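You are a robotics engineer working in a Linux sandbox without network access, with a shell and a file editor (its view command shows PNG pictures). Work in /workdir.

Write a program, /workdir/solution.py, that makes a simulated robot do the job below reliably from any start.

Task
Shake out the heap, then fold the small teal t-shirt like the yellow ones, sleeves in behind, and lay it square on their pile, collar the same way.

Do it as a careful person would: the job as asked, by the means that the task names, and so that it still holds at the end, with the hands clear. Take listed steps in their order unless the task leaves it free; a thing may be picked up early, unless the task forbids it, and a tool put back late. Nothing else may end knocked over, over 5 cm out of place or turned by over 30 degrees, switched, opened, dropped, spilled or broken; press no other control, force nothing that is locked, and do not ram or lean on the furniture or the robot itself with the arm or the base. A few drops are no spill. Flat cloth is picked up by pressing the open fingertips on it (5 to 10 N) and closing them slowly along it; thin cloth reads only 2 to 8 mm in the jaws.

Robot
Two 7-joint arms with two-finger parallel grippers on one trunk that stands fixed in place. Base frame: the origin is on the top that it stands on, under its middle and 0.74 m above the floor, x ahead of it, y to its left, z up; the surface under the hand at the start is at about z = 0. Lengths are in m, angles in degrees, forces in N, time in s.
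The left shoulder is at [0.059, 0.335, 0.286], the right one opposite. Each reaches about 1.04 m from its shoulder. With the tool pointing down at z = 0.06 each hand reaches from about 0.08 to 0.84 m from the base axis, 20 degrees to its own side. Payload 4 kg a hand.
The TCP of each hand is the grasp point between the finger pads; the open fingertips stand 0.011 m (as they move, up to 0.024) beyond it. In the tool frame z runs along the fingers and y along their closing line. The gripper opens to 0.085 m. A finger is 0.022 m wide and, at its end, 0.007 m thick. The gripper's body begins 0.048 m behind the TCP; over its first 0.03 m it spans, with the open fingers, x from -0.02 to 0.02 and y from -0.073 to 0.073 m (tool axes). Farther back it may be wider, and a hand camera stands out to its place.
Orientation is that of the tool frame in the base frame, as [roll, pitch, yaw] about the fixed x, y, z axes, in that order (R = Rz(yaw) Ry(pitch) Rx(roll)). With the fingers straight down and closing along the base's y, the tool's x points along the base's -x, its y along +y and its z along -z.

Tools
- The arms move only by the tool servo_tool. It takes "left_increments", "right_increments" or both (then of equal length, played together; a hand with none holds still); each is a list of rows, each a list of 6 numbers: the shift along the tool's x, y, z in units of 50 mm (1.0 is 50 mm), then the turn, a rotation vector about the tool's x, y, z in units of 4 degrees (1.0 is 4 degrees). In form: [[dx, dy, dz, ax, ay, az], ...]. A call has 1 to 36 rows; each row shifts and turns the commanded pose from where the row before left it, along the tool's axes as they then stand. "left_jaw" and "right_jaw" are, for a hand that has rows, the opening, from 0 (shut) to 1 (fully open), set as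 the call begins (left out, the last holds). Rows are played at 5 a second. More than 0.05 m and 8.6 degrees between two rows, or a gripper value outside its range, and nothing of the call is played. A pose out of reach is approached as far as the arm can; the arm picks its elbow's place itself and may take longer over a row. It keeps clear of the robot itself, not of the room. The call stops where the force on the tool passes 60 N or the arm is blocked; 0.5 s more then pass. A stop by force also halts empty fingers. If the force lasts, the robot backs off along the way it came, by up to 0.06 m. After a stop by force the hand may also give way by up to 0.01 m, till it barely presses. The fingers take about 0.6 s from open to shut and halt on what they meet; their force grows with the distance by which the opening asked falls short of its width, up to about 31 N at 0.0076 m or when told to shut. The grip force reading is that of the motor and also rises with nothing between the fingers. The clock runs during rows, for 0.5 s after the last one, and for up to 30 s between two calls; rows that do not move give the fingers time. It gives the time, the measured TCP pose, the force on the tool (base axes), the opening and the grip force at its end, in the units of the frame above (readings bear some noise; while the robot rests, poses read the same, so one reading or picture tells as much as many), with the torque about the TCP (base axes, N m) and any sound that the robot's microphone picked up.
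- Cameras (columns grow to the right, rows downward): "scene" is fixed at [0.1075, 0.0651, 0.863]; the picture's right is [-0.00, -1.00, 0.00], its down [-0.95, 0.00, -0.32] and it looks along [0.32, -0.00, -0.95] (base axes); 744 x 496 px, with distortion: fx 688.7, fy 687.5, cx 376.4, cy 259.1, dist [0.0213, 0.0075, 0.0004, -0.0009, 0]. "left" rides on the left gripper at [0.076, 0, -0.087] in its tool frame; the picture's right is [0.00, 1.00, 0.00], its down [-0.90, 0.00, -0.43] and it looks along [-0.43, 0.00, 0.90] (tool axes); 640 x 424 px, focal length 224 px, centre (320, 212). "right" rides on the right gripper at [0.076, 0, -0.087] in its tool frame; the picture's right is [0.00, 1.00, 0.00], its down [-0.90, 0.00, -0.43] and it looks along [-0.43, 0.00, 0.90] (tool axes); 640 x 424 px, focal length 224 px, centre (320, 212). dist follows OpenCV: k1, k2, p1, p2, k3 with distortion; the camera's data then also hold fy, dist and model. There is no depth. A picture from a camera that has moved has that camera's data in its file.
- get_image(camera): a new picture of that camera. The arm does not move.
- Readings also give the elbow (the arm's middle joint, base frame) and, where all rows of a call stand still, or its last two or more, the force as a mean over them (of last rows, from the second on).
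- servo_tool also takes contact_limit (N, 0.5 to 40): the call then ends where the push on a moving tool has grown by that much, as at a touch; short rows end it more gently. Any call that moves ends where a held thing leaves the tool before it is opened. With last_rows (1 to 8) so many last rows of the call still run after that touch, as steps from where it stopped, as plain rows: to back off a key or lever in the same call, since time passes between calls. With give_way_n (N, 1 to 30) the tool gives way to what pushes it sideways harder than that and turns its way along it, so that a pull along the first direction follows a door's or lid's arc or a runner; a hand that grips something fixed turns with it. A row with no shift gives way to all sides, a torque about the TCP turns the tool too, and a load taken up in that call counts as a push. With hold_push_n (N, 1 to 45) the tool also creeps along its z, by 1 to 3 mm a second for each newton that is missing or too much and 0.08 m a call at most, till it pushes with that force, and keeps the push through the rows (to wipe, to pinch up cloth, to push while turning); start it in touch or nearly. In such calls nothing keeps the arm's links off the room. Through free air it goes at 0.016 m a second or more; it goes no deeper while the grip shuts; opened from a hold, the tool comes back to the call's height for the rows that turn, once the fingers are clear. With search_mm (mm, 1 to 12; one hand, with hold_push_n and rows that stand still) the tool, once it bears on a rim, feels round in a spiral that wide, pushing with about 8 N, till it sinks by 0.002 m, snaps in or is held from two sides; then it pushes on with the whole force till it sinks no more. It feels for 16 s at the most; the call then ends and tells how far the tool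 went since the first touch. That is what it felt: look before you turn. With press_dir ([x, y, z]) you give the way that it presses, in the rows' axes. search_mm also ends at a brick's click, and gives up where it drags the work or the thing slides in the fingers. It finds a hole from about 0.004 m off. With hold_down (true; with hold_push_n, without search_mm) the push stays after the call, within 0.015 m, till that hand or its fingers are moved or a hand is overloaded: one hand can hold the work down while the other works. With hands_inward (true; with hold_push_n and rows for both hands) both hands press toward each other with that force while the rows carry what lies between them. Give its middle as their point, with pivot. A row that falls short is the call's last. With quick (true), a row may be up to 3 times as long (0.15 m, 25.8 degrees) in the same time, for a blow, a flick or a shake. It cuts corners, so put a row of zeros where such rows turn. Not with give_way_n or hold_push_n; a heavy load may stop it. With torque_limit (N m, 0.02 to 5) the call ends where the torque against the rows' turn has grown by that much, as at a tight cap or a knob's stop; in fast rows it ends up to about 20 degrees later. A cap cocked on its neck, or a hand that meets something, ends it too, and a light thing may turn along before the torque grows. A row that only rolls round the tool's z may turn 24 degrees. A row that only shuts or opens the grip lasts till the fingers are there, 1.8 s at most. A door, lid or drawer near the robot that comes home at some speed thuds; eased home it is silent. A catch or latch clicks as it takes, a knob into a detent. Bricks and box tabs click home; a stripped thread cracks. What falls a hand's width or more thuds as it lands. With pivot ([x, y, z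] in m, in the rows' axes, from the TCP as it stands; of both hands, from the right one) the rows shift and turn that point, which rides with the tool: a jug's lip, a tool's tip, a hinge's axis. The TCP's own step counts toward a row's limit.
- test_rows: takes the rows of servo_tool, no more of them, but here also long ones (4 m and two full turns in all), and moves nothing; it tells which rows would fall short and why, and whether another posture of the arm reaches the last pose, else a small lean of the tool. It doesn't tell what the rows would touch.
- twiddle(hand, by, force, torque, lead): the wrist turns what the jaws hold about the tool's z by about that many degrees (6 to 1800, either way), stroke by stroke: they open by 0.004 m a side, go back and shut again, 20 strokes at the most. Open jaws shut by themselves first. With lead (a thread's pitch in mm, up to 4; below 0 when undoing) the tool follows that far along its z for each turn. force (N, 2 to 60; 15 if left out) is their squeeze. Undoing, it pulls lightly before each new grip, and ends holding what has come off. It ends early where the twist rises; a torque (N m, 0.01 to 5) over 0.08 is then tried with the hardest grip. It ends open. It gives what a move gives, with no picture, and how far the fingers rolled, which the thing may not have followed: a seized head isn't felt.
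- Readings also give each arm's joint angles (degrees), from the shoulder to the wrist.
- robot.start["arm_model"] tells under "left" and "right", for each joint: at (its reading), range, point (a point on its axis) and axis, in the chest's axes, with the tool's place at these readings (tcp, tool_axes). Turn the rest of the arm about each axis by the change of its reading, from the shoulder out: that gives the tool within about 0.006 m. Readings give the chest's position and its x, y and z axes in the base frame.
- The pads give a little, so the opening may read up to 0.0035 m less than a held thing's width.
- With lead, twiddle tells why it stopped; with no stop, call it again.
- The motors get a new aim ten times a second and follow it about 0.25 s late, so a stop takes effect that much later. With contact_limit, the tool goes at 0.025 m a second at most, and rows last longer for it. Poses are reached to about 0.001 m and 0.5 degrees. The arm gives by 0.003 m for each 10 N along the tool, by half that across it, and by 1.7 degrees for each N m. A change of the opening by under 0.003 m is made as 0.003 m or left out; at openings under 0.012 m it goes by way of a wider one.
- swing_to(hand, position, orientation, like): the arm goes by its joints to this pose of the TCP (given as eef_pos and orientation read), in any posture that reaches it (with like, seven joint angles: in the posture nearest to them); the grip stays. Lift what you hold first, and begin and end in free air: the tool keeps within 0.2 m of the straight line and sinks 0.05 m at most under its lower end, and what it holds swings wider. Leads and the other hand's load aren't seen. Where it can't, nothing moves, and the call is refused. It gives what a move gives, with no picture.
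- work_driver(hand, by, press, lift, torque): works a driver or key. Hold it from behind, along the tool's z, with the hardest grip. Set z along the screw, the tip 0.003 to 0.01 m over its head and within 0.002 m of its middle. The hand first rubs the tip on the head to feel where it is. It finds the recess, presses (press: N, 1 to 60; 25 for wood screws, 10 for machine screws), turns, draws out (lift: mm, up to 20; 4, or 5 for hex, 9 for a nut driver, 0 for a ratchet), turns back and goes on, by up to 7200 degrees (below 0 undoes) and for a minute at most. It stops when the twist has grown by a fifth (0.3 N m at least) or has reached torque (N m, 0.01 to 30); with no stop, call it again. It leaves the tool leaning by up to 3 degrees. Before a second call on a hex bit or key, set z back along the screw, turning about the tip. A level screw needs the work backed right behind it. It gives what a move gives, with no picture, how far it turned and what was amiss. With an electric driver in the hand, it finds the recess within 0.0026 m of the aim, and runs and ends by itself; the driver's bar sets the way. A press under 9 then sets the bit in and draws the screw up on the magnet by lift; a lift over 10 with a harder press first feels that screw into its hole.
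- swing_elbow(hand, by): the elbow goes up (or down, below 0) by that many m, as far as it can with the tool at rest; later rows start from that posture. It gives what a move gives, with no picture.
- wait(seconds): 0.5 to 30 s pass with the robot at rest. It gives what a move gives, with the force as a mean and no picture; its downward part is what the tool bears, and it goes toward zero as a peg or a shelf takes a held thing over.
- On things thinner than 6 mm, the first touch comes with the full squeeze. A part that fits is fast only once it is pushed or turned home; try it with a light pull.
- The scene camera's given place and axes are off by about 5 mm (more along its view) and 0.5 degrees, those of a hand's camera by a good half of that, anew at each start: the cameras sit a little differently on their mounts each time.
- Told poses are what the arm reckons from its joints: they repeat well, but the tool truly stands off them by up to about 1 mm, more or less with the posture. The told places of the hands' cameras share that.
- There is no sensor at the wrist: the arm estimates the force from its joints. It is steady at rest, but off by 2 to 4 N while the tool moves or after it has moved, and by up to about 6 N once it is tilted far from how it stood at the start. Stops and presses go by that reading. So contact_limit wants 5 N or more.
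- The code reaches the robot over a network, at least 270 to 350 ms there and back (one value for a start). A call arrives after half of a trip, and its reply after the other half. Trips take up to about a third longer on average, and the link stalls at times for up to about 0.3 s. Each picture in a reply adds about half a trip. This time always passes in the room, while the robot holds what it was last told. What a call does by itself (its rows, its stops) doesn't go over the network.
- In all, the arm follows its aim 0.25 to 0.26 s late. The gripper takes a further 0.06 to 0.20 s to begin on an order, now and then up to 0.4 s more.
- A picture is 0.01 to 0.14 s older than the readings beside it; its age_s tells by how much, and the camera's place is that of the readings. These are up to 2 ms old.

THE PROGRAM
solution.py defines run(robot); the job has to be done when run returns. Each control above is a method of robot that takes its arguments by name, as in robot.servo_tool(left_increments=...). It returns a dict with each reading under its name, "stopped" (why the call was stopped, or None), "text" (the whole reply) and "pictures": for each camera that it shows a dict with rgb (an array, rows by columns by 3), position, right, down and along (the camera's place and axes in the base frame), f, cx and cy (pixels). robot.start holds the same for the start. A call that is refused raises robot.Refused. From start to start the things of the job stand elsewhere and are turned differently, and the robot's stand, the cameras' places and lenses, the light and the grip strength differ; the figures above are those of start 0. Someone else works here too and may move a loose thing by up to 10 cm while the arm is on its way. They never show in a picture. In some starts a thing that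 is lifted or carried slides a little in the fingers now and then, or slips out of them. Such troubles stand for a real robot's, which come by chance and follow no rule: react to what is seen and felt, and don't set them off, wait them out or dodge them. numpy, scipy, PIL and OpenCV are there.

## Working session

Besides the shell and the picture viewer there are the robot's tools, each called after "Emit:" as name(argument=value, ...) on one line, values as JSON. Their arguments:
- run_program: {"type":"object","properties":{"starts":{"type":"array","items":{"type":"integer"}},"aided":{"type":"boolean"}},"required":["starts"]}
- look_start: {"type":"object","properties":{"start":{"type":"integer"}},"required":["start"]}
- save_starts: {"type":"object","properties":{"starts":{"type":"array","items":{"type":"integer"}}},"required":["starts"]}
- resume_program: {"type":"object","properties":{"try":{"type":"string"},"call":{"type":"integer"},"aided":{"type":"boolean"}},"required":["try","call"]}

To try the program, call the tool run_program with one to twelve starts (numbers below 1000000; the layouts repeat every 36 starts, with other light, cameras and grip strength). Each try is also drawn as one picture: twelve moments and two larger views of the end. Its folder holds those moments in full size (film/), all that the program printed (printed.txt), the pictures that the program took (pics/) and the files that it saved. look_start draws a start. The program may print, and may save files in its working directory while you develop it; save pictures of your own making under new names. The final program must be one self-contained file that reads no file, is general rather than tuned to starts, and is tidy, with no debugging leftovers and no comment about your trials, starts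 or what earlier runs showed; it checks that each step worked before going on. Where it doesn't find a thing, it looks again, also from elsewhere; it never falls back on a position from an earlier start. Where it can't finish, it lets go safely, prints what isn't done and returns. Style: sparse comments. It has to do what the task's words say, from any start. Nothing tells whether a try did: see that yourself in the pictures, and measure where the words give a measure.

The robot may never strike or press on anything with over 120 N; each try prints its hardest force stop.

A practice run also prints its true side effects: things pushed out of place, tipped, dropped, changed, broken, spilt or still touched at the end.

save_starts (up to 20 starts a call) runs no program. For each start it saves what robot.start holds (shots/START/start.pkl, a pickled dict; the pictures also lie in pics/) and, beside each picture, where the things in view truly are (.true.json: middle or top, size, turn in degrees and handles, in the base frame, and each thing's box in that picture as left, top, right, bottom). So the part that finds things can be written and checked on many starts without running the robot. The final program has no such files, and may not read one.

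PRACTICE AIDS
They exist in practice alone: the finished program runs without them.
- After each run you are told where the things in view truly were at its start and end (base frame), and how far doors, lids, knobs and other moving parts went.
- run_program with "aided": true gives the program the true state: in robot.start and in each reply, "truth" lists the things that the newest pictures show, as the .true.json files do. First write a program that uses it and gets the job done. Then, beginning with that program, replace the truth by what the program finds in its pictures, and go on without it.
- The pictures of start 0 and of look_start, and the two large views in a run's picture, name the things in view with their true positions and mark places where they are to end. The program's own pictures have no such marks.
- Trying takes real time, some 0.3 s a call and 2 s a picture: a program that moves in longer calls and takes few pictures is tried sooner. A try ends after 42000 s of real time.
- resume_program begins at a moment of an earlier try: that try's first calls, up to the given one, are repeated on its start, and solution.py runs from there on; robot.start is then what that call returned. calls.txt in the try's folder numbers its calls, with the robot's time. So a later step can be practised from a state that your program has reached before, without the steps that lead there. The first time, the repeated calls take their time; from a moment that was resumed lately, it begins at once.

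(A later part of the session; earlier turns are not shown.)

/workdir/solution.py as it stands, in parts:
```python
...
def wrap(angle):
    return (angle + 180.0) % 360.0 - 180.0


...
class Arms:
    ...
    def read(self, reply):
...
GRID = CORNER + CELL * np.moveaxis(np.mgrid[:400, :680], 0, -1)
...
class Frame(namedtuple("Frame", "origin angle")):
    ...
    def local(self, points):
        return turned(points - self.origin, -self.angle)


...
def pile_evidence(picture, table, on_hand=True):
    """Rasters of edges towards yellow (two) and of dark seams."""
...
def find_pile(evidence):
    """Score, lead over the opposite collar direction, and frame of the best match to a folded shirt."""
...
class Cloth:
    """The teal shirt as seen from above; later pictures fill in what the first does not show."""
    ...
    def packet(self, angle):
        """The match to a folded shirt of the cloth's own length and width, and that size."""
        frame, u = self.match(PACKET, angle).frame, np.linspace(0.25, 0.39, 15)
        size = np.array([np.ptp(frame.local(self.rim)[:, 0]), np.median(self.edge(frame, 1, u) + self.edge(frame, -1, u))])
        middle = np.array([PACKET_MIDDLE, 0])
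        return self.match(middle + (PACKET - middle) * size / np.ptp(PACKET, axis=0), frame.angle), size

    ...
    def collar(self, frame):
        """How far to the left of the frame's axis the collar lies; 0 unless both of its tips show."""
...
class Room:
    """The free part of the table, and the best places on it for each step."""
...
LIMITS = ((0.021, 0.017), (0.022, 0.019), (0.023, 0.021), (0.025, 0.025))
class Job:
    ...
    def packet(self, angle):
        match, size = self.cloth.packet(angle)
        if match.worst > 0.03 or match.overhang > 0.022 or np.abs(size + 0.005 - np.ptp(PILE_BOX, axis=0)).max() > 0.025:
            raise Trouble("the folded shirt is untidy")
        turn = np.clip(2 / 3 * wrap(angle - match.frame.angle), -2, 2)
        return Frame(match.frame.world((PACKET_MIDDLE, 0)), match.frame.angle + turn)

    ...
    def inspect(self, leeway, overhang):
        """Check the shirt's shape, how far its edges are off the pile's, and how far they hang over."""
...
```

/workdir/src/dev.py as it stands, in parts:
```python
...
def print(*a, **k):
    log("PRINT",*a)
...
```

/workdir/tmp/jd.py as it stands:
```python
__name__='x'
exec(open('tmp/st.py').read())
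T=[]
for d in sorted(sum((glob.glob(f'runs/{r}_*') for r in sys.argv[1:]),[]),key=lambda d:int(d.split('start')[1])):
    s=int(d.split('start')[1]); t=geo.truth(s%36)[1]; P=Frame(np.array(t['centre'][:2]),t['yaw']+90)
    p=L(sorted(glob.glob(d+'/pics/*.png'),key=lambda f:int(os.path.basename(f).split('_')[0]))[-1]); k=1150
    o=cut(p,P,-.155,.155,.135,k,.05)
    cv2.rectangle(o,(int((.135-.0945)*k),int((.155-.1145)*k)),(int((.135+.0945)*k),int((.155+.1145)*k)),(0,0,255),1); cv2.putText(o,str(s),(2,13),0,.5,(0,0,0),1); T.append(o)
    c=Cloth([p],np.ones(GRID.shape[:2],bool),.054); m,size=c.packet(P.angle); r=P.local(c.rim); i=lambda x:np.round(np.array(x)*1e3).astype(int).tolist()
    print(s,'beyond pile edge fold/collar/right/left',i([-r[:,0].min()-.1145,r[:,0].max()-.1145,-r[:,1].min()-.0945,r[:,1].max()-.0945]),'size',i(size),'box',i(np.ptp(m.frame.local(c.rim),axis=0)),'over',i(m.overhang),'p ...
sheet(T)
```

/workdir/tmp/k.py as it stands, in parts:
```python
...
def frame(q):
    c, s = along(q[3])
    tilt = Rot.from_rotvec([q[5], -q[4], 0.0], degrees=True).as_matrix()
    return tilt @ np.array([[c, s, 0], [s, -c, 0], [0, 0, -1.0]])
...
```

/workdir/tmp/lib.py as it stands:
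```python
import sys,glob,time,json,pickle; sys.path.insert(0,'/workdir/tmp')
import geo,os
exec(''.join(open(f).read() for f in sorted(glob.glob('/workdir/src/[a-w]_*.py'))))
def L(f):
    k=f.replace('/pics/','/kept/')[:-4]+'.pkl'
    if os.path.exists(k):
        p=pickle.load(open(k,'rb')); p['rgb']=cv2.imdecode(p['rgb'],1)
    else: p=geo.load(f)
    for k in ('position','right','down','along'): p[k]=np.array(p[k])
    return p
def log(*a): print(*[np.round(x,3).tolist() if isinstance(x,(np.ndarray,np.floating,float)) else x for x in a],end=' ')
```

View /workdir/tmp/a.jpg

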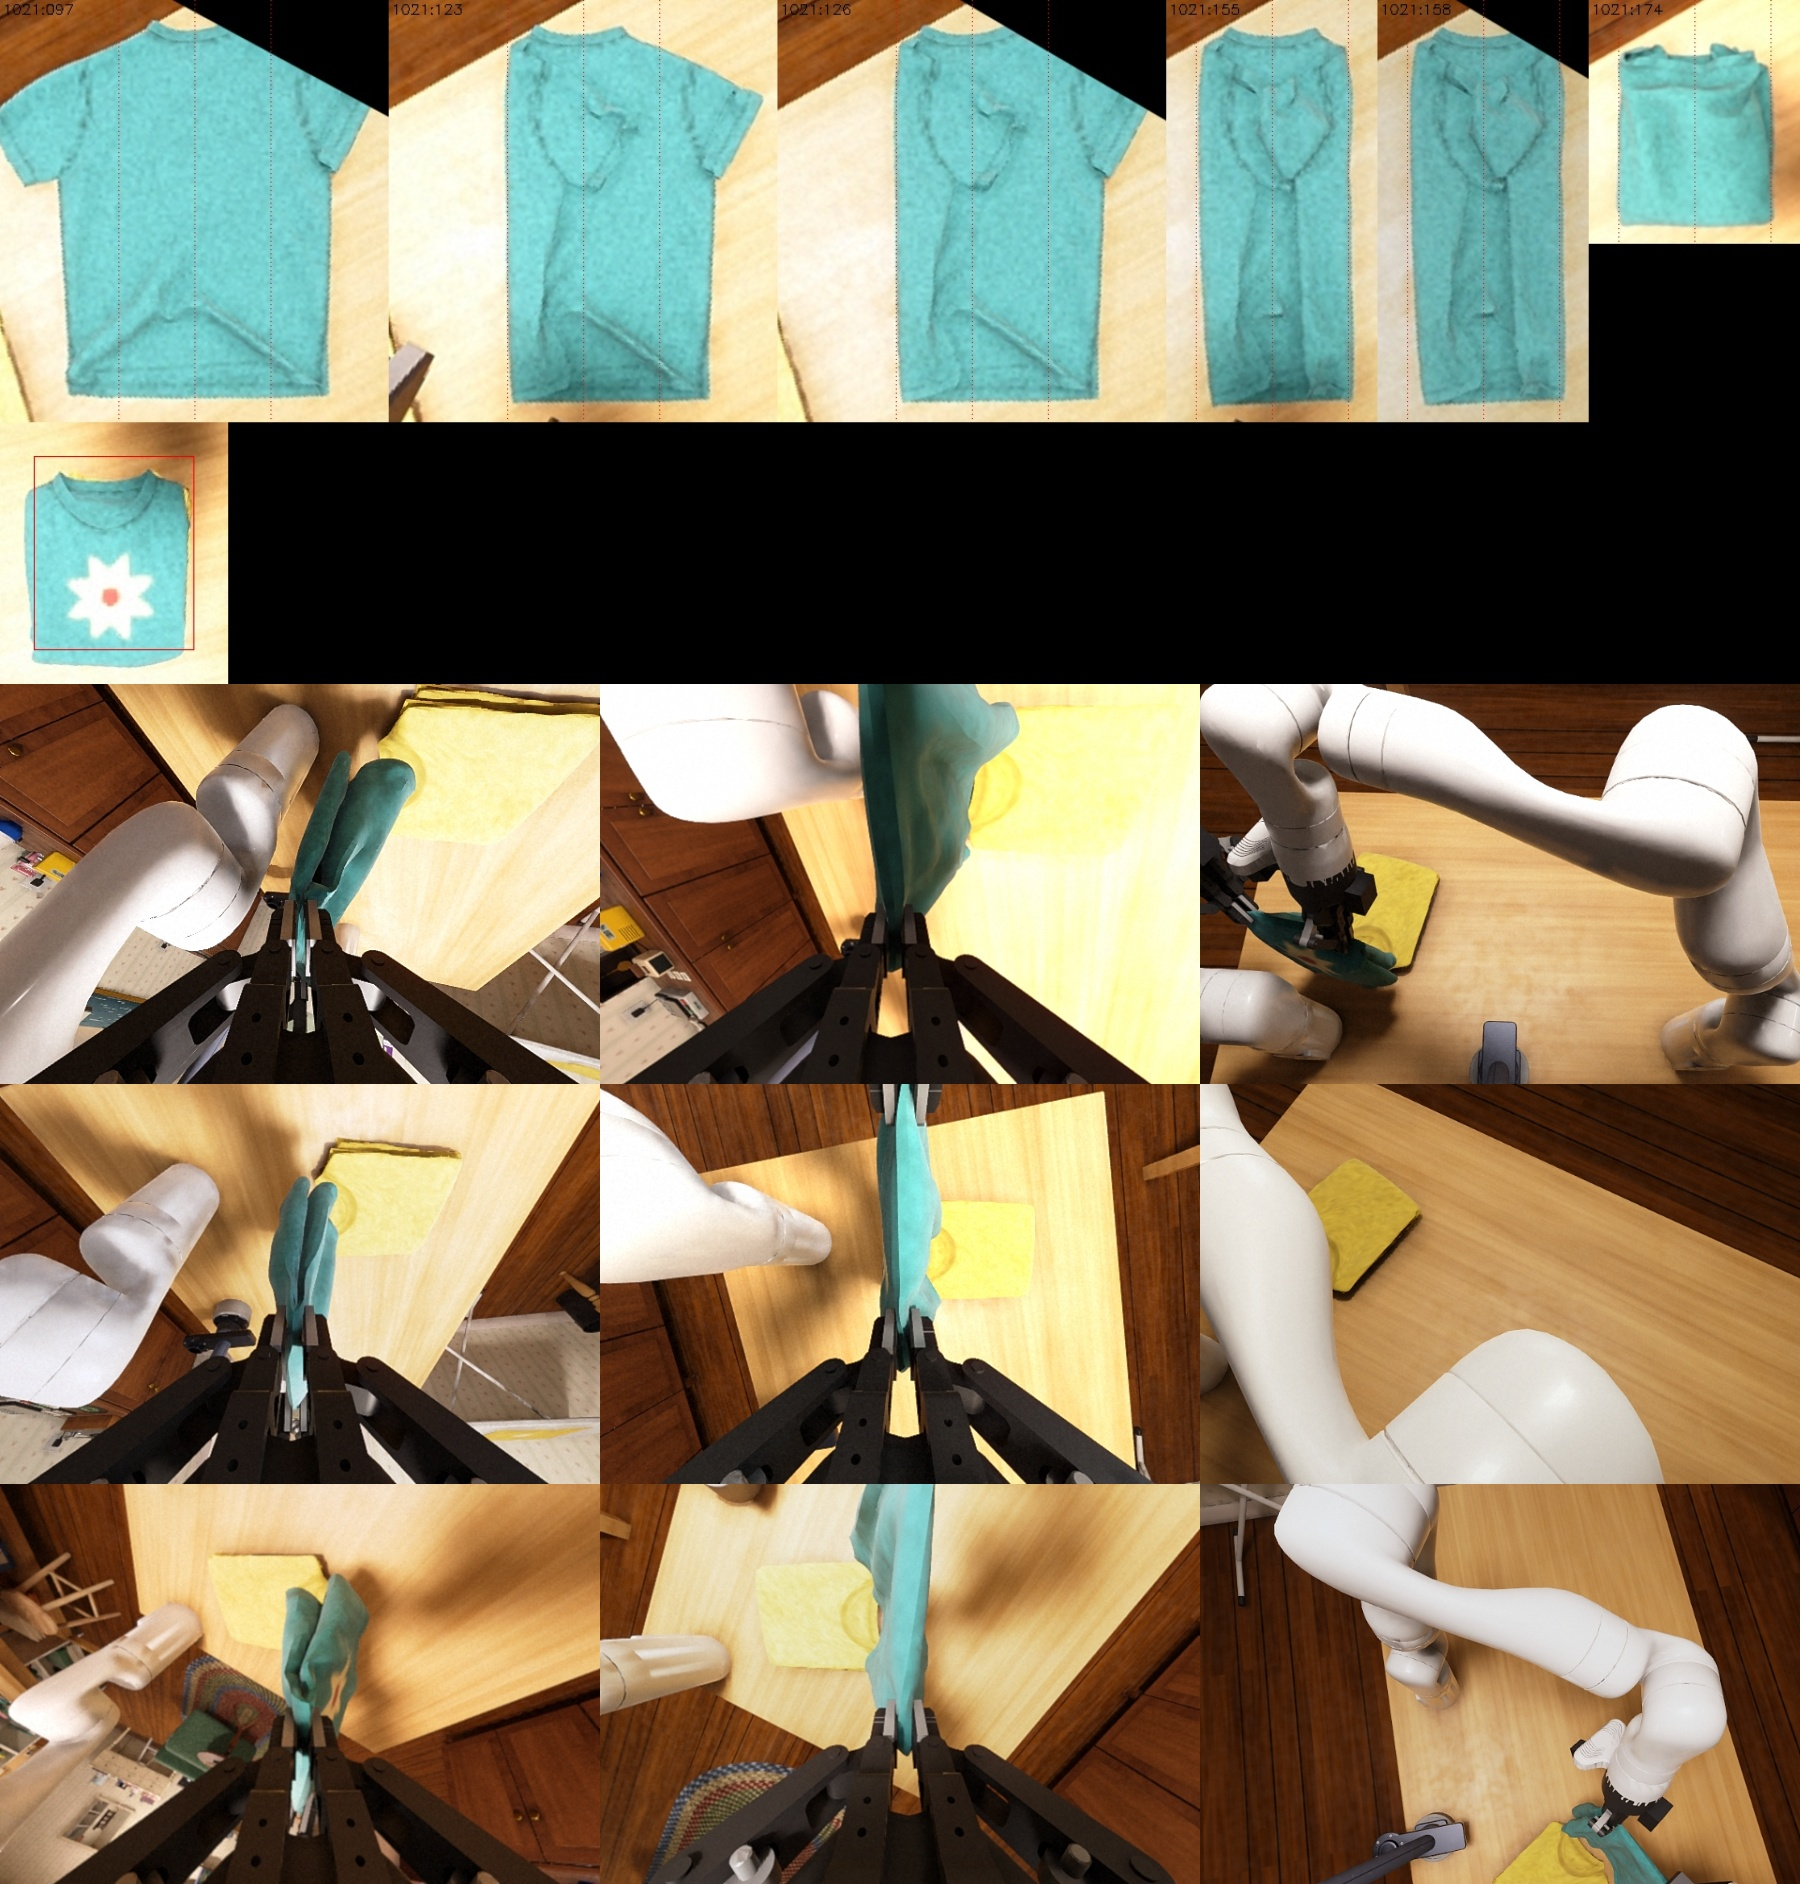

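```bash
cd /workdir && cat > tmp/t24.py <<'E'
__name__='x'
exec(open('tmp/st.py').read())
exec(open('solution.py').read())
ALL=np.ones(GRID.shape[:2],bool)
for d in sorted(sum((glob.glob(f'runs/{r}_*') for r in sys.argv[1:]),[])):
    fs=sorted(glob.glob(d+'/pics/*.png'),key=lambda f:int(os.path.basename(f).split('_')[0])); N=[int(os.path.basename(f).split('_')[0]) for f in fs]
    single=[f for f,n in zip(fs,N) if n>4 and n-1 not in N and n+1 not in N and 'scene' not in f]
    E=find_pile(pile_evidence(L(single[-2]),ALL))[2]; c=Cloth([L(single[-1])],ALL,.054)
    j=Job.__new__(Job); j.room=Room(ALL,E); j.look=lambda *a:c
    try: j.inspect(*LIMITS[0]); r='ok'
    except Trouble as t: r=t
    m,size=c.packet(E.angle); e=E.local(c.rim); i=lambda x:np.round(np.array(x)*1e3).astype(int).tolist()
    print(d[5:],'edges',i([-e[:,0].min()-.1145,e[:,0].max()-.1145,-e[:,1].min()-.0945,e[:,1].max()-.0945]),'size',i(size),'box',i(np.ptp(e,axis=0)),'out',i(m.overhang),'collar',i(c.collar(m.frame)),'turn %.0f'%wrap(m.frame.angle-E.angle),r)
E
python tmp/t24.py 023 024; cp -r src old/src_025
```

```text
023_start1008 edges [13, -8, 4, -1] size [232, 184] box [234, 192] out 12 collar 6 turn 2 ok
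023_start1011 edges [9, 0, 10, -3] size [234, 185] box [238, 197] out 15 collar 6 turn -4 ok
023_start1014 edges [-4, 4, 9, 7] size [229, 196] box [230, 205] out 6 collar 9 turn 0 ok
023_start1017 edges [1, -2, 11, -3] size [228, 187] box [228, 197] out 9 collar 6 turn 1 ok
023_start1020 edges [4, 5, 6, 2] size [236, 193] box [238, 197] out 5 collar 0 turn -1 ok
023_start1023 edges [1, 0, 14, -10] size [225, 179] box [230, 193] out 9 collar 3 turn -4 ok
023_start1026 edges [9, -11, 4, 2] size [223, 184] box [226, 194] out 11 collar 11 turn -2 ok
023_start1029 edges [9, -3, 7, -2] size [239, 191] box [235, 194] out 4 collar -9 turn -0 ok
023_start1032 edges [6, -2, -4, 2] size [234, 180] box [234, 187] out 9 collar -6 turn -3 ok
023_start1035 edges [3, -2, 10, -2] size [230, 192] box [230, 197] out 8 collar -11 turn -2 ok
023_start1038 edges [8, -9, 14, 1] size [227, 193] box [228, 204] out 6 collar 7 turn 1 ok
023_start1041 edges [4, 1, -4, 5] size [233, 182] box [235, 190] out 7 collar -5 turn 5 ok
024_start1009 edges [8, 1, -2, -2] size [238, 179] box [238, 186] out 7 collar 1 turn -3 ok
024_start1012 edges [6, 2, -2, -2] size [238, 179] box [238, 185] out 9 collar 3 turn 1 ok
024_start1015 edges [7, 1, -8, 19] size [237, 190] box [237, 200] out 6 collar 13 turn 2 it hangs over the pile
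024_start1018 edges [2, 4, 0, 2] size [235, 183] box [235, 191] out 13 collar 13 turn -1 ok
024_start1021 edges [16, -19, -9, 11] size [227, 186] box [226, 191] out 6 collar -2 turn 1 ok
024_start1024 edges [-1, 7, 7, 5] size [231, 194] box [234, 201] out 6 collar 1 turn 2 ok
024_start1027 edges [6, 1, 2, 0] size [239, 182] box [236, 191] out 14 collar -13 turn -3 ok
024_start1030 edges [-10, 8, -5, 8] size [225, 187] box [227, 193] out 6 collar -7 turn 2 it hangs over the pile
024_start1033 edges [4, 2, 4, -2] size [235, 179] box [236, 190] out 12 collar 11 turn 0 ok
024_start1036 edges [8, -11, 14, 3] size [227, 197] box [226, 206] out 6 collar 7 turn -0 ok
024_start1039 edges [10, -5, 8, -3] size [233, 188] box [234, 194] out 6 collar -19 turn -3 ok
024_start1042 edges [4, -4, -3, 13] size [229, 190] box [230, 199] out 7 collar 3 turn -0 ok
```

Emit:
run_program(starts=[1010,1013,1016,1019,1022,1025,1028,1031,1034,1037,1040,1043])

```text
start 1010: the program ran to its end; ended at 345 s after 166 calls; force stops 0; side effects: none; picture: runs/027_start1010/film.png
truly, at the start (base frame, m): small teal t-shirt middle [0.331, -0.052, 0.031], its own corners (two of the hem, then the upper outer ends) [[0.363, -0.063, 0.008], [0.347, -0.042, 0.001], [0.341, 0.052, 0.001], [0.289, -0.147, 0.002]], the middle of its top edge [0.287, -0.037, 0.002], 22% lying open; folded yellow t-shirt middle [0.499, 0.159, 0.031], turned 43.0 degrees; folded yellow t-shirt middle [0.508, 0.166, 0.01], turned 40.0 degrees
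truly, at the end (base frame, m): small teal t-shirt middle [0.502, 0.154, 0.055], its own corners (two of the hem, then the upper outer ends) [[0.425, 0.199, 0.052], [0.477, 0.224, 0.049], [0.514, 0.176, 0.064], [0.498, 0.207, 0.052]], the middle of its top edge [0.413, 0.234, 0.042], 28% lying open

start 1013: the program ran to its end; ended at 336 s after 163 calls; force stops 0; side effects: none; picture: runs/027_start1013/film.png
truly, at the start (base frame, m): small teal t-shirt middle [0.281, 0.01, 0.031], its own corners (two of the hem, then the upper outer ends) [[0.308, -0.009, 0.008], [0.299, 0.016, 0.001], [0.317, 0.108, 0.001], [0.215, -0.07, 0.002]], the middle of its top edge [0.241, 0.036, 0.002], 22% lying open; folded yellow t-shirt middle [0.493, 0.198, 0.031], turned 68.0 degrees; folded yellow t-shirt middle [0.497, 0.205, 0.01], turned 65.0 degrees
truly, at the end (base frame, m): small teal t-shirt middle [0.5, 0.189, 0.054], its own corners (two of the hem, then the upper outer ends) [[0.398, 0.16, 0.046], [0.427, 0.25, 0.046], [0.496, 0.248, 0.053], [0.437, 0.147, 0.056]], the middle of its top edge [0.396, 0.245, 0.043], 30% lying open

start 1016: the program ran to its end; ended at 375 s after 176 calls; force stops 0; side effects: none; picture: runs/027_start1016/film.png
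truly, at the start (base frame, m): small teal t-shirt middle [0.35, -0.172, 0.031], its own corners (two of the hem, then the upper outer ends) [[0.377, -0.152, 0.008], [0.351, -0.152, 0.001], [0.27, -0.105, 0.001], [0.404, -0.26, 0.002]], the middle of its top edge [0.313, -0.2, 0.002], 21% lying open; folded yellow t-shirt middle [0.357, 0.133, 0.031], turned 74.0 degrees; folded yellow t-shirt middle [0.362, 0.141, 0.01], turned 71.0 degrees
truly, at the end (base frame, m): small teal t-shirt middle [0.366, 0.129, 0.054], its own corners (two of the hem, then the upper outer ends) [[0.27, 0.096, 0.047], [0.3, 0.185, 0.046], [0.356, 0.178, 0.055], [0.31, 0.078, 0.061]], the middle of its top edge [0.245, 0.16, 0.044], 29% lying open

start 1019: the program ran to its end; ended at 432 s after 197 calls; force stops 0; side effects: none; picture: runs/027_start1019/film.png
truly, at the start (base frame, m): small teal t-shirt middle [0.238, -0.154, 0.031], its own corners (two of the hem, then the upper outer ends) [[0.271, -0.145, 0.008], [0.245, -0.137, 0.001], [0.184, -0.066, 0.001], [0.261, -0.256, 0.002]], the middle of its top edge [0.194, -0.169, 0.002], 21% lying open; folded yellow t-shirt middle [0.295, 0.129, 0.031], turned 102.0 degrees; folded yellow t-shirt middle [0.293, 0.131, 0.01], turned 99.0 degrees
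truly, at the end (base frame, m): small teal t-shirt middle [0.308, 0.132, 0.053], its own corners (two of the hem, then the upper outer ends) [[0.255, 0.047, 0.045], [0.259, 0.163, 0.051], [0.24, 0.168, 0.043], [0.263, 0.056, 0.053]], the middle of its top edge [0.179, 0.096, 0.038], 32% lying open

start 1022: the program ran to its end; ended at 335 s after 169 calls; force stops 0; side effects: none; picture: runs/027_start1022/film.png
truly, at the start (base frame, m): small teal t-shirt middle [0.305, 0.068, 0.031], its own corners (two of the hem, then the upper outer ends) [[0.338, 0.07, 0.008], [0.315, 0.084, 0.001], [0.271, 0.166, 0.001], [0.304, -0.036, 0.002]], the middle of its top edge [0.258, 0.063, 0.002], 21% lying open; folded yellow t-shirt middle [0.324, 0.389, 0.031], turned 86.0 degrees; folded yellow t-shirt middle [0.326, 0.401, 0.01], turned 83.0 degrees
truly, at the end (base frame, m): small teal t-shirt middle [0.343, 0.389, 0.053], its own corners (two of the hem, then the upper outer ends) [[0.235, 0.307, 0.053], [0.255, 0.442, 0.049], [0.355, 0.416, 0.05], [0.295, 0.406, 0.058]], the middle of its top edge [0.222, 0.397, 0.043], 30% lying open; folded yellow t-shirt middle [0.324, 0.389, 0.031], turned 86.0 degrees; folded yellow t-shirt middle [0.326, 0.401, 0.01], turned 83.0 degrees

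start 1025: the program ran to its end; ended at 333 s after 158 calls; force stops 0; side effects: none; picture: runs/027_start1025/film.png
truly, at the start (base frame, m): small teal t-shirt middle [0.347, 0.05, 0.031], its own corners (two of the hem, then the upper outer ends) [[0.371, 0.026, 0.008], [0.366, 0.052, 0.001], [0.4, 0.14, 0.001], [0.268, -0.017, 0.002]], the middle of its top edge [0.313, 0.082, 0.002], 21% lying open; folded yellow t-shirt middle [0.541, 0.316, 0.031], turned 49.0 degrees; folded yellow t-shirt middle [0.545, 0.321, 0.01], turned 46.0 degrees
truly, at the end (base frame, m): small teal t-shirt middle [0.538, 0.308, 0.055], its own corners (two of the hem, then the upper outer ends) [[0.448, 0.326, 0.047], [0.509, 0.397, 0.05], [0.525, 0.319, 0.051], [0.492, 0.282, 0.061]], the middle of its top edge [0.445, 0.383, 0.037], 29% lying open; folded yellow t-shirt middle [0.542, 0.316, 0.031], turned 49.0 degrees; folded yellow t-shirt middle [0.545, 0.321, 0.01], turned 46.0 degrees

start 1028: the program ran to its end; ended at 356 s after 173 calls; force stops 0; side effects: none; picture: runs/027_start1028/film.png
truly, at the start (base frame, m): small teal t-shirt middle [0.371, 0.155, 0.031], its own corners (two of the hem, then the upper outer ends) [[0.4, 0.173, 0.008], [0.373, 0.174, 0.001], [0.296, 0.228, 0.001], [0.418, 0.063, 0.002]], the middle of its top edge [0.331, 0.13, 0.002], 22% lying open; folded yellow t-shirt middle [0.339, 0.44, 0.031], turned 119.0 degrees; folded yellow t-shirt middle [0.337, 0.452, 0.01], turned 117.0 degrees
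truly, at the end (base frame, m): small teal t-shirt middle [0.358, 0.441, 0.055], its own corners (two of the hem, then the upper outer ends) [[0.306, 0.36, 0.045], [0.286, 0.439, 0.043], [0.339, 0.416, 0.054], [0.286, 0.454, 0.059]], the middle of its top edge [0.251, 0.373, 0.043], 29% lying open; folded yellow t-shirt middle [0.339, 0.44, 0.031], turned 119.0 degrees; folded yellow t-shirt middle [0.337, 0.452, 0.01], turned 117.0 degrees

start 1031: the program ran to its end; ended at 341 s after 162 calls; force stops 0; side effects: none; picture: runs/027_start1031/film.png
truly, at the start (base frame, m): small teal t-shirt middle [0.445, 0.107, 0.031], its own corners (two of the hem, then the upper outer ends) [[0.474, 0.089, 0.008], [0.464, 0.113, 0.001], [0.477, 0.206, 0.001], [0.384, 0.023, 0.002]], the middle of its top edge [0.405, 0.131, 0.002], 21% lying open; folded yellow t-shirt middle [0.662, 0.299, 0.031], turned 64.0 degrees
truly, at the end (base frame, m): small teal t-shirt middle [0.671, 0.301, 0.054], its own corners (two of the hem, then the upper outer ends) [[0.584, 0.299, 0.046], [0.624, 0.369, 0.045], [0.686, 0.377, 0.06], [0.603, 0.283, 0.055]], the middle of its top edge [0.557, 0.356, 0.036], 30% lying open

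start 1034: the program ran to its end; ended at 341 s after 162 calls; force stops 0; side effects: none; picture: runs/027_start1034/film.png
truly, at the start (base frame, m): small teal t-shirt middle [0.318, -0.055, 0.031], its own corners (two of the hem, then the upper outer ends) [[0.344, -0.077, 0.008], [0.337, -0.051, 0.001], [0.365, 0.038, 0.001], [0.244, -0.127, 0.002]], the middle of its top edge [0.282, -0.024, 0.002], 21% lying open; folded yellow t-shirt middle [0.491, 0.213, 0.031], turned 37.0 degrees; folded yellow t-shirt middle [0.503, 0.221, 0.01], turned 34.0 degrees
truly, at the end (base frame, m): small teal t-shirt middle [0.497, 0.203, 0.054], its own corners (two of the hem, then the upper outer ends) [[0.401, 0.243, 0.046], [0.475, 0.276, 0.048], [0.512, 0.235, 0.057], [0.445, 0.233, 0.063]], the middle of its top edge [0.419, 0.296, 0.043], 29% lying open

start 1037: the program ran to its end; ended at 428 s after 205 calls; force stops 0; side effects: none; picture: runs/027_start1037/film.png
truly, at the start (base frame, m): small teal t-shirt middle [0.306, 0.289, 0.031], its own corners (two of the hem, then the upper outer ends) [[0.336, 0.304, 0.008], [0.31, 0.307, 0.001], [0.238, 0.367, 0.001], [0.344, 0.192, 0.002]], the middle of its top edge [0.264, 0.267, 0.002], 22% lying open; folded yellow t-shirt middle [0.304, 0.579, 0.031], turned 75.0 degrees; folded yellow t-shirt middle [0.309, 0.587, 0.01], turned 72.0 degrees
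truly, at the end (base frame, m): small teal t-shirt middle [0.318, 0.575, 0.055], its own corners (two of the hem, then the upper outer ends) [[0.244, 0.579, 0.049], [0.271, 0.62, 0.052], [0.286, 0.626, 0.059], [0.258, 0.549, 0.056]], the middle of its top edge [0.191, 0.612, 0.041], 28% lying open; folded yellow t-shirt middle [0.304, 0.579, 0.031], turned 75.0 degrees; folded yellow t-shirt middle [0.309, 0.587, 0.01], turned 72.0 degrees

start 1040: the program ran to its end; ended at 377 s after 176 calls; force stops 0; side effects: none; picture: runs/027_start1040/film.png
truly, at the start (base frame, m): small teal t-shirt middle [0.216, -0.107, 0.031], its own corners (two of the hem, then the upper outer ends) [[0.244, -0.126, 0.008], [0.234, -0.102, 0.001], [0.251, -0.009, 0.001], [0.151, -0.188, 0.002]], the middle of its top edge [0.176, -0.082, 0.002], 22% lying open; folded yellow t-shirt middle [0.449, 0.114, 0.031], turned 64.0 degrees; folded yellow t-shirt middle [0.451, 0.119, 0.01], turned 61.0 degrees
truly, at the end (base frame, m): small teal t-shirt middle [0.458, 0.104, 0.055], its own corners (two of the hem, then the upper outer ends) [[0.339, 0.116, 0.049], [0.403, 0.185, 0.046], [0.453, 0.16, 0.063], [0.427, 0.064, 0.06]], the middle of its top edge [0.347, 0.135, 0.051], 27% lying open

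start 1043: the program ran to its end; ended at 370 s after 180 calls; force stops 0; side effects: none; picture: runs/027_start1043/film.png
truly, at the start (base frame, m): small teal t-shirt middle [0.446, 0.004, 0.031], its own corners (two of the hem, then the upper outer ends) [[0.479, 0.007, 0.008], [0.456, 0.02, 0.001], [0.409, 0.101, 0.001], [0.449, -0.1, 0.002]], the middle of its top edge [0.399, -0.003, 0.002], 21% lying open; folded yellow t-shirt middle [0.405, 0.28, 0.031], turned 82.0 degrees; folded yellow t-shirt middle [0.408, 0.294, 0.01], turned 79.0 degrees
truly, at the end (base frame, m): small teal t-shirt middle [0.416, 0.278, 0.054], its own corners (two of the hem, then the upper outer ends) [[0.315, 0.234, 0.049], [0.323, 0.341, 0.048], [0.365, 0.242, 0.065], [0.375, 0.261, 0.056]], the middle of its top edge [0.305, 0.298, 0.043], 28% lying open; folded yellow t-shirt middle [0.405, 0.28, 0.031], turned 82.0 degrees; folded yellow t-shirt middle [0.408, 0.294, 0.01], turned 79.0 degrees
```

```bash
cd /workdir && ls runs | cut -d_ -f1 | sort | uniq -c | tail -6; ls -d runs/02[56]_* 2>/dev/null; cmp solution.py runs/027_start1010/solution.py && echo same; cat runs/027_*/printed.txt; python tmp/t24.py 027; python tmp/jd.py 027
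```

```text
     12 020
     12 021
     12 022
     12 023
     12 024
     12 027
same
027_start1010 edges [2, -3, -4, 0] size [228, 177] box [228, 185] out 9 collar 7 turn 0 ok
027_start1013 edges [4, -2, 0, 10] size [231, 187] box [231, 199] out 9 collar -11 turn -1 ok
027_start1016 edges [7, -1, -3, 1] size [235, 177] box [235, 187] out 9 collar 0 turn -0 ok
027_start1019 edges [12, 2, 2, 3] size [244, 189] box [243, 194] out 9 collar 8 turn 1 ok
027_start1022 edges [11, -11, 4, 9] size [227, 197] box [228, 202] out 8 collar 1 turn -1 ok
027_start1025 edges [-1, 4, -3, 6] size [230, 187] box [231, 192] out 6 collar 8 turn 0 ok
027_start1028 edges [8, -4, -16, 6] size [237, 175] box [233, 180] out 6 collar 0 turn 2 ok
027_start1031 edges [4, -1, 10, -8] size [234, 181] box [232, 191] out 6 collar 6 turn -4 ok
027_start1034 edges [4, -5, 3, -2] size [229, 185] box [228, 189] out 5 collar 4 turn 0 ok
027_start1037 edges [7, 5, -7, -8] size [241, 172] box [241, 173] out 9 collar -3 turn 0 ok
027_start1040 edges [5, -10, -3, 1] size [225, 176] box [224, 187] out 6 collar 11 turn 3 ok
027_start1043 edges [6, -9, 7, 0] size [226, 183] box [226, 196] out 9 collar -2 turn 1 ok
1010 beyond pile edge fold/collar/right/left [2, -4, -4, 0] size [228, 178] box [228, 185] over 9 print 8 turn 1
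1013 beyond pile edge fold/collar/right/left [2, 0, -2, 11] size [231, 187] box [231, 199] over 9 print -9 turn -0
1016 beyond pile edge fold/collar/right/left [5, 0, 0, -2] size [235, 177] box [235, 187] over 9 print -3 turn 1
1019 beyond pile edge fold/collar/right/left [11, 3, 6, -1] size [244, 189] box [243, 194] over 9 print 0 turn 2
1022 beyond pile edge fold/collar/right/left [10, -11, 4, 10] size [227, 197] box [228, 203] over 8 print 3 turn -0
1025 beyond pile edge fold/collar/right/left [-5, 8, -3, 6] size [230, 187] box [231, 192] over 6 print 6 turn 1
1028 beyond pile edge fold/collar/right/left [7, -3, -15, 9] size [237, 175] box [237, 178] over 6 print 4 turn 4
1031 beyond pile edge fold/collar/right/left [-2, 6, 13, -12] size [234, 181] box [235, 189] over 6 print 5 turn -2
1034 beyond pile edge fold/collar/right/left [4, -2, 3, -3] size [229, 185] box [228, 189] over 5 print 5 turn 2
1037 beyond pile edge fold/collar/right/left [4, 7, -5, -11] size [241, 172] box [241, 174] over 9 print 4 turn 1
1040 beyond pile edge fold/collar/right/left [0, -5, 0, 0] size [225, 176] box [225, 178] over 6 print 8 turn 5
1043 beyond pile edge fold/collar/right/left [7, -11, 5, 1] size [226, 183] box [226, 196] over 9 print -2 turn 1
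```

View /workdir/tmp/a.jpg

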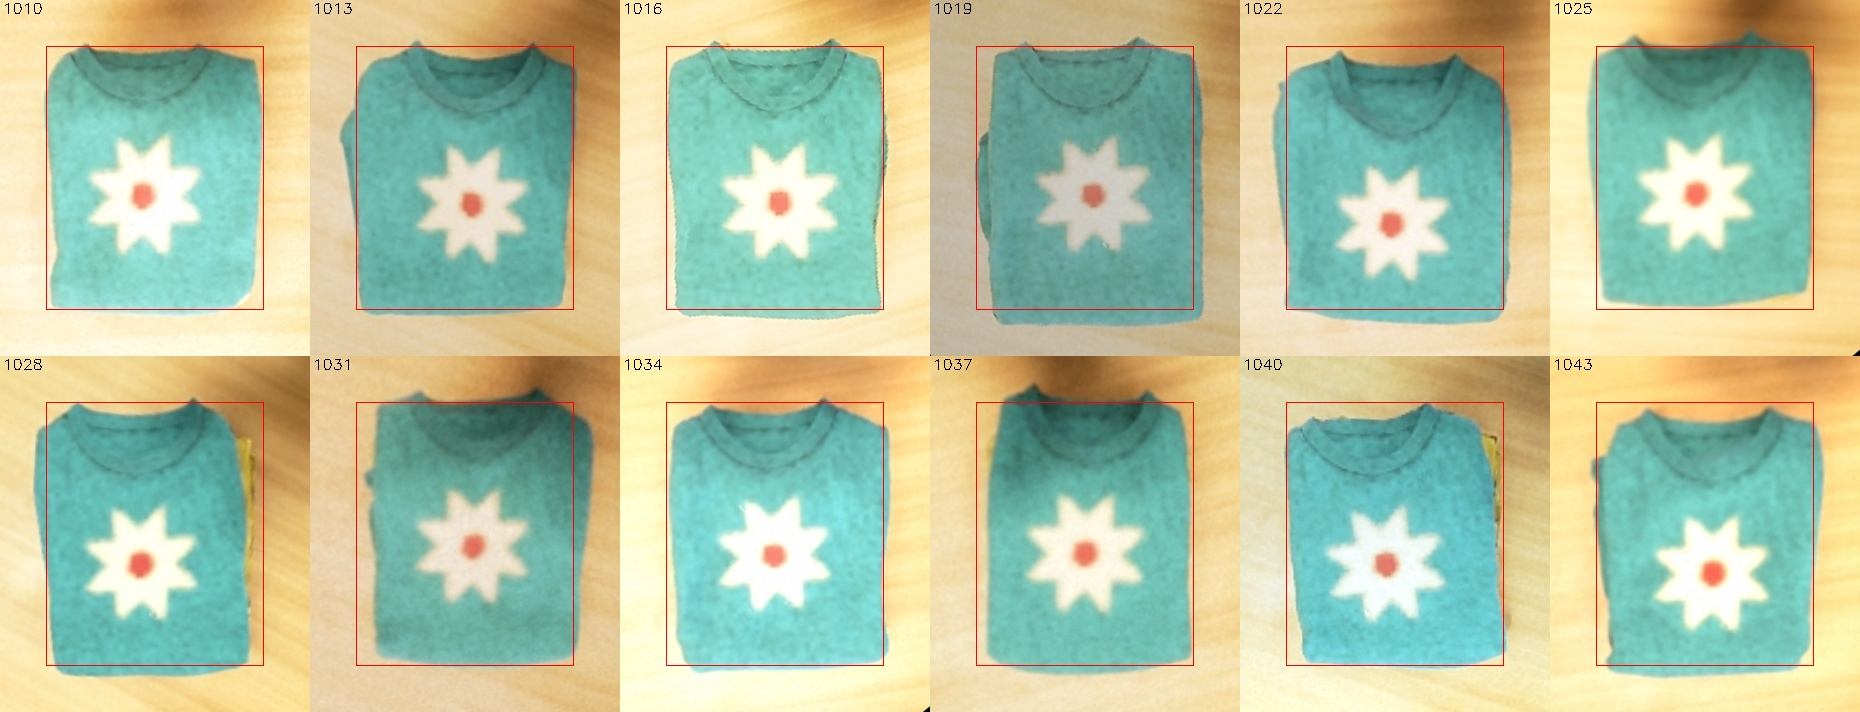

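Emit:
run_program(starts=[1045,1048,1051,1054,1057,1060,1063,1066,1069,1072,1075,1078])

```text
start 1045: the program ran to its end; ended at 354 s after 159 calls; force stops 0; side effects: none; picture: runs/028_start1045/film.png
truly, at the start (base frame, m): small teal t-shirt middle [0.287, 0.146, 0.031], its own corners (two of the hem, then the upper outer ends) [[0.254, 0.139, 0.008], [0.279, 0.129, 0.001], [0.335, 0.054, 0.001], [0.271, 0.249, 0.002]], the middle of its top edge [0.332, 0.158, 0.002], 21% lying open; folded yellow t-shirt middle [0.227, -0.124, 0.031], turned -88.0 degrees; folded yellow t-shirt middle [0.226, -0.132, 0.01], turned -91.0 degrees
truly, at the end (base frame, m): small teal t-shirt middle [0.219, -0.123, 0.054], its own corners (two of the hem, then the upper outer ends) [[0.303, -0.067, 0.05], [0.284, -0.167, 0.052], [0.234, -0.116, 0.06], [0.253, -0.134, 0.047]], the middle of its top edge [0.351, -0.126, 0.037], 31% lying open

start 1048: the program ran to its end; ended at 550 s after 274 calls; force stops 0; side effects: none; picture: runs/028_start1048/film.png
truly, at the start (base frame, m): small teal t-shirt middle [0.284, 0.223, 0.031], its own corners (two of the hem, then the upper outer ends) [[0.314, 0.239, 0.008], [0.288, 0.242, 0.001], [0.215, 0.301, 0.001], [0.324, 0.128, 0.002]], the middle of its top edge [0.243, 0.201, 0.002], 21% lying open; folded yellow t-shirt middle [0.269, 0.518, 0.031], turned 103.0 degrees; folded yellow t-shirt middle [0.267, 0.52, 0.01], turned 100.0 degrees
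truly, at the end (base frame, m): small teal t-shirt middle [0.269, 0.522, 0.054], its own corners (two of the hem, then the upper outer ends) [[0.183, 0.456, 0.046], [0.173, 0.555, 0.046], [0.204, 0.545, 0.055], [0.232, 0.48, 0.062]], the middle of its top edge [0.157, 0.483, 0.042], 28% lying open; folded yellow t-shirt middle [0.269, 0.518, 0.031], turned 103.0 degrees; folded yellow t-shirt middle [0.267, 0.52, 0.01], turned 100.0 degrees

start 1051: the program ran to its end; ended at 451 s after 218 calls; force stops 0; side effects: none; picture: runs/028_start1051/film.png
truly, at the start (base frame, m): small teal t-shirt middle [0.265, -0.16, 0.031], its own corners (two of the hem, then the upper outer ends) [[0.298, -0.156, 0.008], [0.274, -0.144, 0.001], [0.226, -0.064, 0.001], [0.27, -0.264, 0.002]], the middle of its top edge [0.218, -0.168, 0.002], 22% lying open; folded yellow t-shirt middle [0.311, 0.108, 0.031], turned 102.0 degrees; folded yellow t-shirt middle [0.309, 0.11, 0.01], turned 100.0 degrees
truly, at the end (base frame, m): small teal t-shirt middle [0.331, 0.107, 0.055], its own corners (two of the hem, then the upper outer ends) [[0.256, 0.038, 0.046], [0.243, 0.139, 0.06], [0.279, 0.195, 0.057], [0.268, 0.128, 0.065]], the middle of its top edge [0.225, 0.064, 0.043], 27% lying open
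Checking the fold: the shirt is no longer where it was seen.

start 1054: the program ran to its end; ended at 357 s after 169 calls; force stops 0; side effects: none; picture: runs/028_start1054/film.png
truly, at the start (base frame, m): small teal t-shirt middle [0.341, -0.074, 0.031], its own corners (two of the hem, then the upper outer ends) [[0.374, -0.07, 0.008], [0.35, -0.058, 0.001], [0.301, 0.022, 0.001], [0.347, -0.178, 0.002]], the middle of its top edge [0.294, -0.082, 0.002], 22% lying open; folded yellow t-shirt middle [0.371, 0.209, 0.031], turned 101.0 degrees; folded yellow t-shirt middle [0.369, 0.211, 0.01], turned 99.0 degrees
truly, at the end (base frame, m): small teal t-shirt middle [0.379, 0.204, 0.054], its own corners (two of the hem, then the upper outer ends) [[0.306, 0.132, 0.05], [0.3, 0.22, 0.049], [0.319, 0.262, 0.057], [0.359, 0.152, 0.06]], the middle of its top edge [0.268, 0.16, 0.043], 28% lying open

start 1057: the program ran to its end; ended at 359 s after 175 calls; force stops 0; side effects: none; picture: runs/028_start1057/film.png
truly, at the start (base frame, m): small teal t-shirt middle [0.202, -0.039, 0.031], its own corners (two of the hem, then the upper outer ends) [[0.234, -0.027, 0.008], [0.208, -0.021, 0.001], [0.141, 0.045, 0.001], [0.232, -0.139, 0.002]], the middle of its top edge [0.159, -0.058, 0.002], 21% lying open; folded yellow t-shirt middle [0.285, 0.235, 0.031], turned 75.0 degrees; folded yellow t-shirt middle [0.289, 0.243, 0.01], turned 72.0 degrees
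truly, at the end (base frame, m): small teal t-shirt middle [0.298, 0.227, 0.054], its own corners (two of the hem, then the upper outer ends) [[0.218, 0.224, 0.051], [0.22, 0.283, 0.046], [0.238, 0.175, 0.055], [0.248, 0.211, 0.057]], the middle of its top edge [0.188, 0.256, 0.043], 26% lying open

start 1060: the program ran to its end; ended at 352 s after 168 calls; force stops 0; side effects: none; picture: runs/028_start1060/film.png
truly, at the start (base frame, m): small teal t-shirt middle [0.322, -0.003, 0.031], its own corners (two of the hem, then the upper outer ends) [[0.354, -0.016, 0.008], [0.339, 0.006, 0.001], [0.335, 0.1, 0.001], [0.276, -0.096, 0.002]], the middle of its top edge [0.278, 0.013, 0.002], 22% lying open; folded yellow t-shirt middle [0.517, 0.231, 0.031], turned 32.0 degrees; folded yellow t-shirt middle [0.526, 0.235, 0.01], turned 29.0 degrees
truly, at the end (base frame, m): small teal t-shirt middle [0.522, 0.216, 0.055], its own corners (two of the hem, then the upper outer ends) [[0.437, 0.267, 0.046], [0.5, 0.304, 0.05], [0.564, 0.283, 0.058], [0.453, 0.191, 0.059]], the middle of its top edge [0.452, 0.311, 0.043], 28% lying open

start 1063: the program ran to its end; ended at 369 s after 177 calls; force stops 0; side effects: none; picture: runs/028_start1063/film.png
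truly, at the start (base frame, m): small teal t-shirt middle [0.241, -0.071, 0.031], its own corners (two of the hem, then the upper outer ends) [[0.266, -0.093, 0.008], [0.26, -0.068, 0.001], [0.29, 0.021, 0.001], [0.166, -0.142, 0.002]], the middle of its top edge [0.206, -0.04, 0.002], 21% lying open; folded yellow t-shirt middle [0.462, 0.158, 0.031], turned 20.0 degrees; folded yellow t-shirt middle [0.468, 0.155, 0.01], turned 17.0 degrees
truly, at the end (base frame, m): small teal t-shirt middle [0.457, 0.153, 0.053], its own corners (two of the hem, then the upper outer ends) [[0.377, 0.222, 0.048], [0.475, 0.259, 0.047], [0.445, 0.193, 0.047], [0.421, 0.197, 0.054]], the middle of its top edge [0.416, 0.263, 0.042], 29% lying open

start 1066: the program ran to its end; ended at 1494 s after 683 calls; force stops 0; side effects: none; picture: runs/028_start1066/film.png
truly, at the start (base frame, m): small teal t-shirt middle [0.28, 0.145, 0.031], its own corners (two of the hem, then the upper outer ends) [[0.246, 0.145, 0.008], [0.268, 0.13, 0.001], [0.306, 0.044, 0.001], [0.289, 0.248, 0.002]], the middle of its top edge [0.327, 0.146, 0.002], 21% lying open; folded yellow t-shirt middle [0.237, -0.137, 0.031], turned -60.0 degrees; folded yellow t-shirt middle [0.239, -0.148, 0.01], turned -63.0 degrees
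truly, at the end (base frame, m): small teal t-shirt middle [0.234, -0.149, 0.054], its own corners (two of the hem, then the upper outer ends) [[0.259, -0.087, 0.047], [0.301, -0.186, 0.046], [0.302, -0.213, 0.049], [0.266, -0.075, 0.051]], the middle of its top edge [0.355, -0.098, 0.035], 31% lying open
Going on from a fresh look: it hangs over the pile.
Going on from a fresh look: it hangs over the pile.

start 1069: the program ran to its end; ended at 1486 s after 698 calls; force stops 0; side effects: none; picture: runs/028_start1069/film.png
truly, at the start (base frame, m): small teal t-shirt middle [0.392, -0.064, 0.031], its own corners (two of the hem, then the upper outer ends) [[0.424, -0.052, 0.008], [0.398, -0.046, 0.001], [0.331, 0.02, 0.001], [0.423, -0.163, 0.002]], the middle of its top edge [0.349, -0.083, 0.002], 22% lying open; folded yellow t-shirt middle [0.374, 0.251, 0.031], turned 79.0 degrees; folded yellow t-shirt middle [0.377, 0.262, 0.01], turned 76.0 degrees
truly, at the end (base frame, m): small teal t-shirt middle [0.384, 0.241, 0.055], its own corners (two of the hem, then the upper outer ends) [[0.316, 0.249, 0.047], [0.322, 0.336, 0.051], [0.344, 0.296, 0.048], [0.368, 0.185, 0.057]], the middle of its top edge [0.264, 0.247, 0.043], 28% lying open; folded yellow t-shirt middle [0.372, 0.253, 0.031], turned 80.0 degrees; folded yellow t-shirt middle [0.377, 0.264, 0.01], turned 77.0 degrees
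Checking the fold: the cloth is not in the fingers.
Going on from a fresh look: it hangs over the pile.
Checking the fold: the cloth is not in the fingers.
Going on from a fresh look: its collar is not in the middle.

start 1072: the program ran to its end; ended at 339 s after 164 calls; force stops 0; side effects: none; picture: runs/028_start1072/film.png
truly, at the start (base frame, m): small teal t-shirt middle [0.292, 0.099, 0.031], its own corners (two of the hem, then the upper outer ends) [[0.324, 0.109, 0.008], [0.299, 0.117, 0.001], [0.236, 0.186, 0.001], [0.317, -0.002, 0.002]], the middle of its top edge [0.248, 0.083, 0.002], 22% lying open; folded yellow t-shirt middle [0.343, 0.363, 0.031], turned 79.0 degrees; folded yellow t-shirt middle [0.347, 0.374, 0.01], turned 76.0 degrees
truly, at the end (base frame, m): small teal t-shirt middle [0.352, 0.355, 0.054], its own corners (two of the hem, then the upper outer ends) [[0.252, 0.313, 0.043], [0.279, 0.459, 0.046], [0.313, 0.386, 0.052], [0.3, 0.381, 0.059]], the middle of its top edge [0.242, 0.388, 0.043], 29% lying open; folded yellow t-shirt middle [0.343, 0.363, 0.031], turned 79.0 degrees; folded yellow t-shirt middle [0.347, 0.374, 0.01], turned 76.0 degrees

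start 1075: the program ran to its end; ended at 329 s after 157 calls; force stops 0; side effects: none; picture: runs/028_start1075/film.png
truly, at the start (base frame, m): small teal t-shirt middle [0.381, 0.133, 0.031], its own corners (two of the hem, then the upper outer ends) [[0.41, 0.15, 0.008], [0.384, 0.152, 0.001], [0.308, 0.208, 0.001], [0.426, 0.04, 0.002]], the middle of its top edge [0.341, 0.109, 0.002], 21% lying open; folded yellow t-shirt middle [0.361, 0.451, 0.031], turned 117.0 degrees; folded yellow t-shirt middle [0.359, 0.462, 0.01], turned 115.0 degrees
truly, at the end (base frame, m): small teal t-shirt middle [0.37, 0.453, 0.054], its own corners (two of the hem, then the upper outer ends) [[0.326, 0.382, 0.048], [0.298, 0.45, 0.049], [0.313, 0.498, 0.061], [0.376, 0.392, 0.053]], the middle of its top edge [0.256, 0.398, 0.039], 29% lying open; folded yellow t-shirt middle [0.361, 0.451, 0.031], turned 117.0 degrees; folded yellow t-shirt middle [0.359, 0.462, 0.01], turned 115.0 degrees

start 1078: the program ran to its end; ended at 352 s after 172 calls; force stops 0; side effects: none; picture: runs/028_start1078/film.png
truly, at the start (base frame, m): small teal t-shirt middle [0.252, -0.145, 0.031], its own corners (two of the hem, then the upper outer ends) [[0.285, -0.143, 0.008], [0.263, -0.129, 0.001], [0.219, -0.046, 0.001], [0.25, -0.249, 0.002]], the middle of its top edge [0.205, -0.15, 0.002], 22% lying open; folded yellow t-shirt middle [0.3, 0.107, 0.031], turned 84.0 degrees; folded yellow t-shirt middle [0.302, 0.121, 0.01], turned 82.0 degrees
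truly, at the end (base frame, m): small teal t-shirt middle [0.308, 0.099, 0.053], its own corners (two of the hem, then the upper outer ends) [[0.215, 0.051, 0.047], [0.234, 0.156, 0.051], [0.285, 0.107, 0.063], [0.27, 0.108, 0.047]], the middle of its top edge [0.189, 0.125, 0.043], 30% lying open
```

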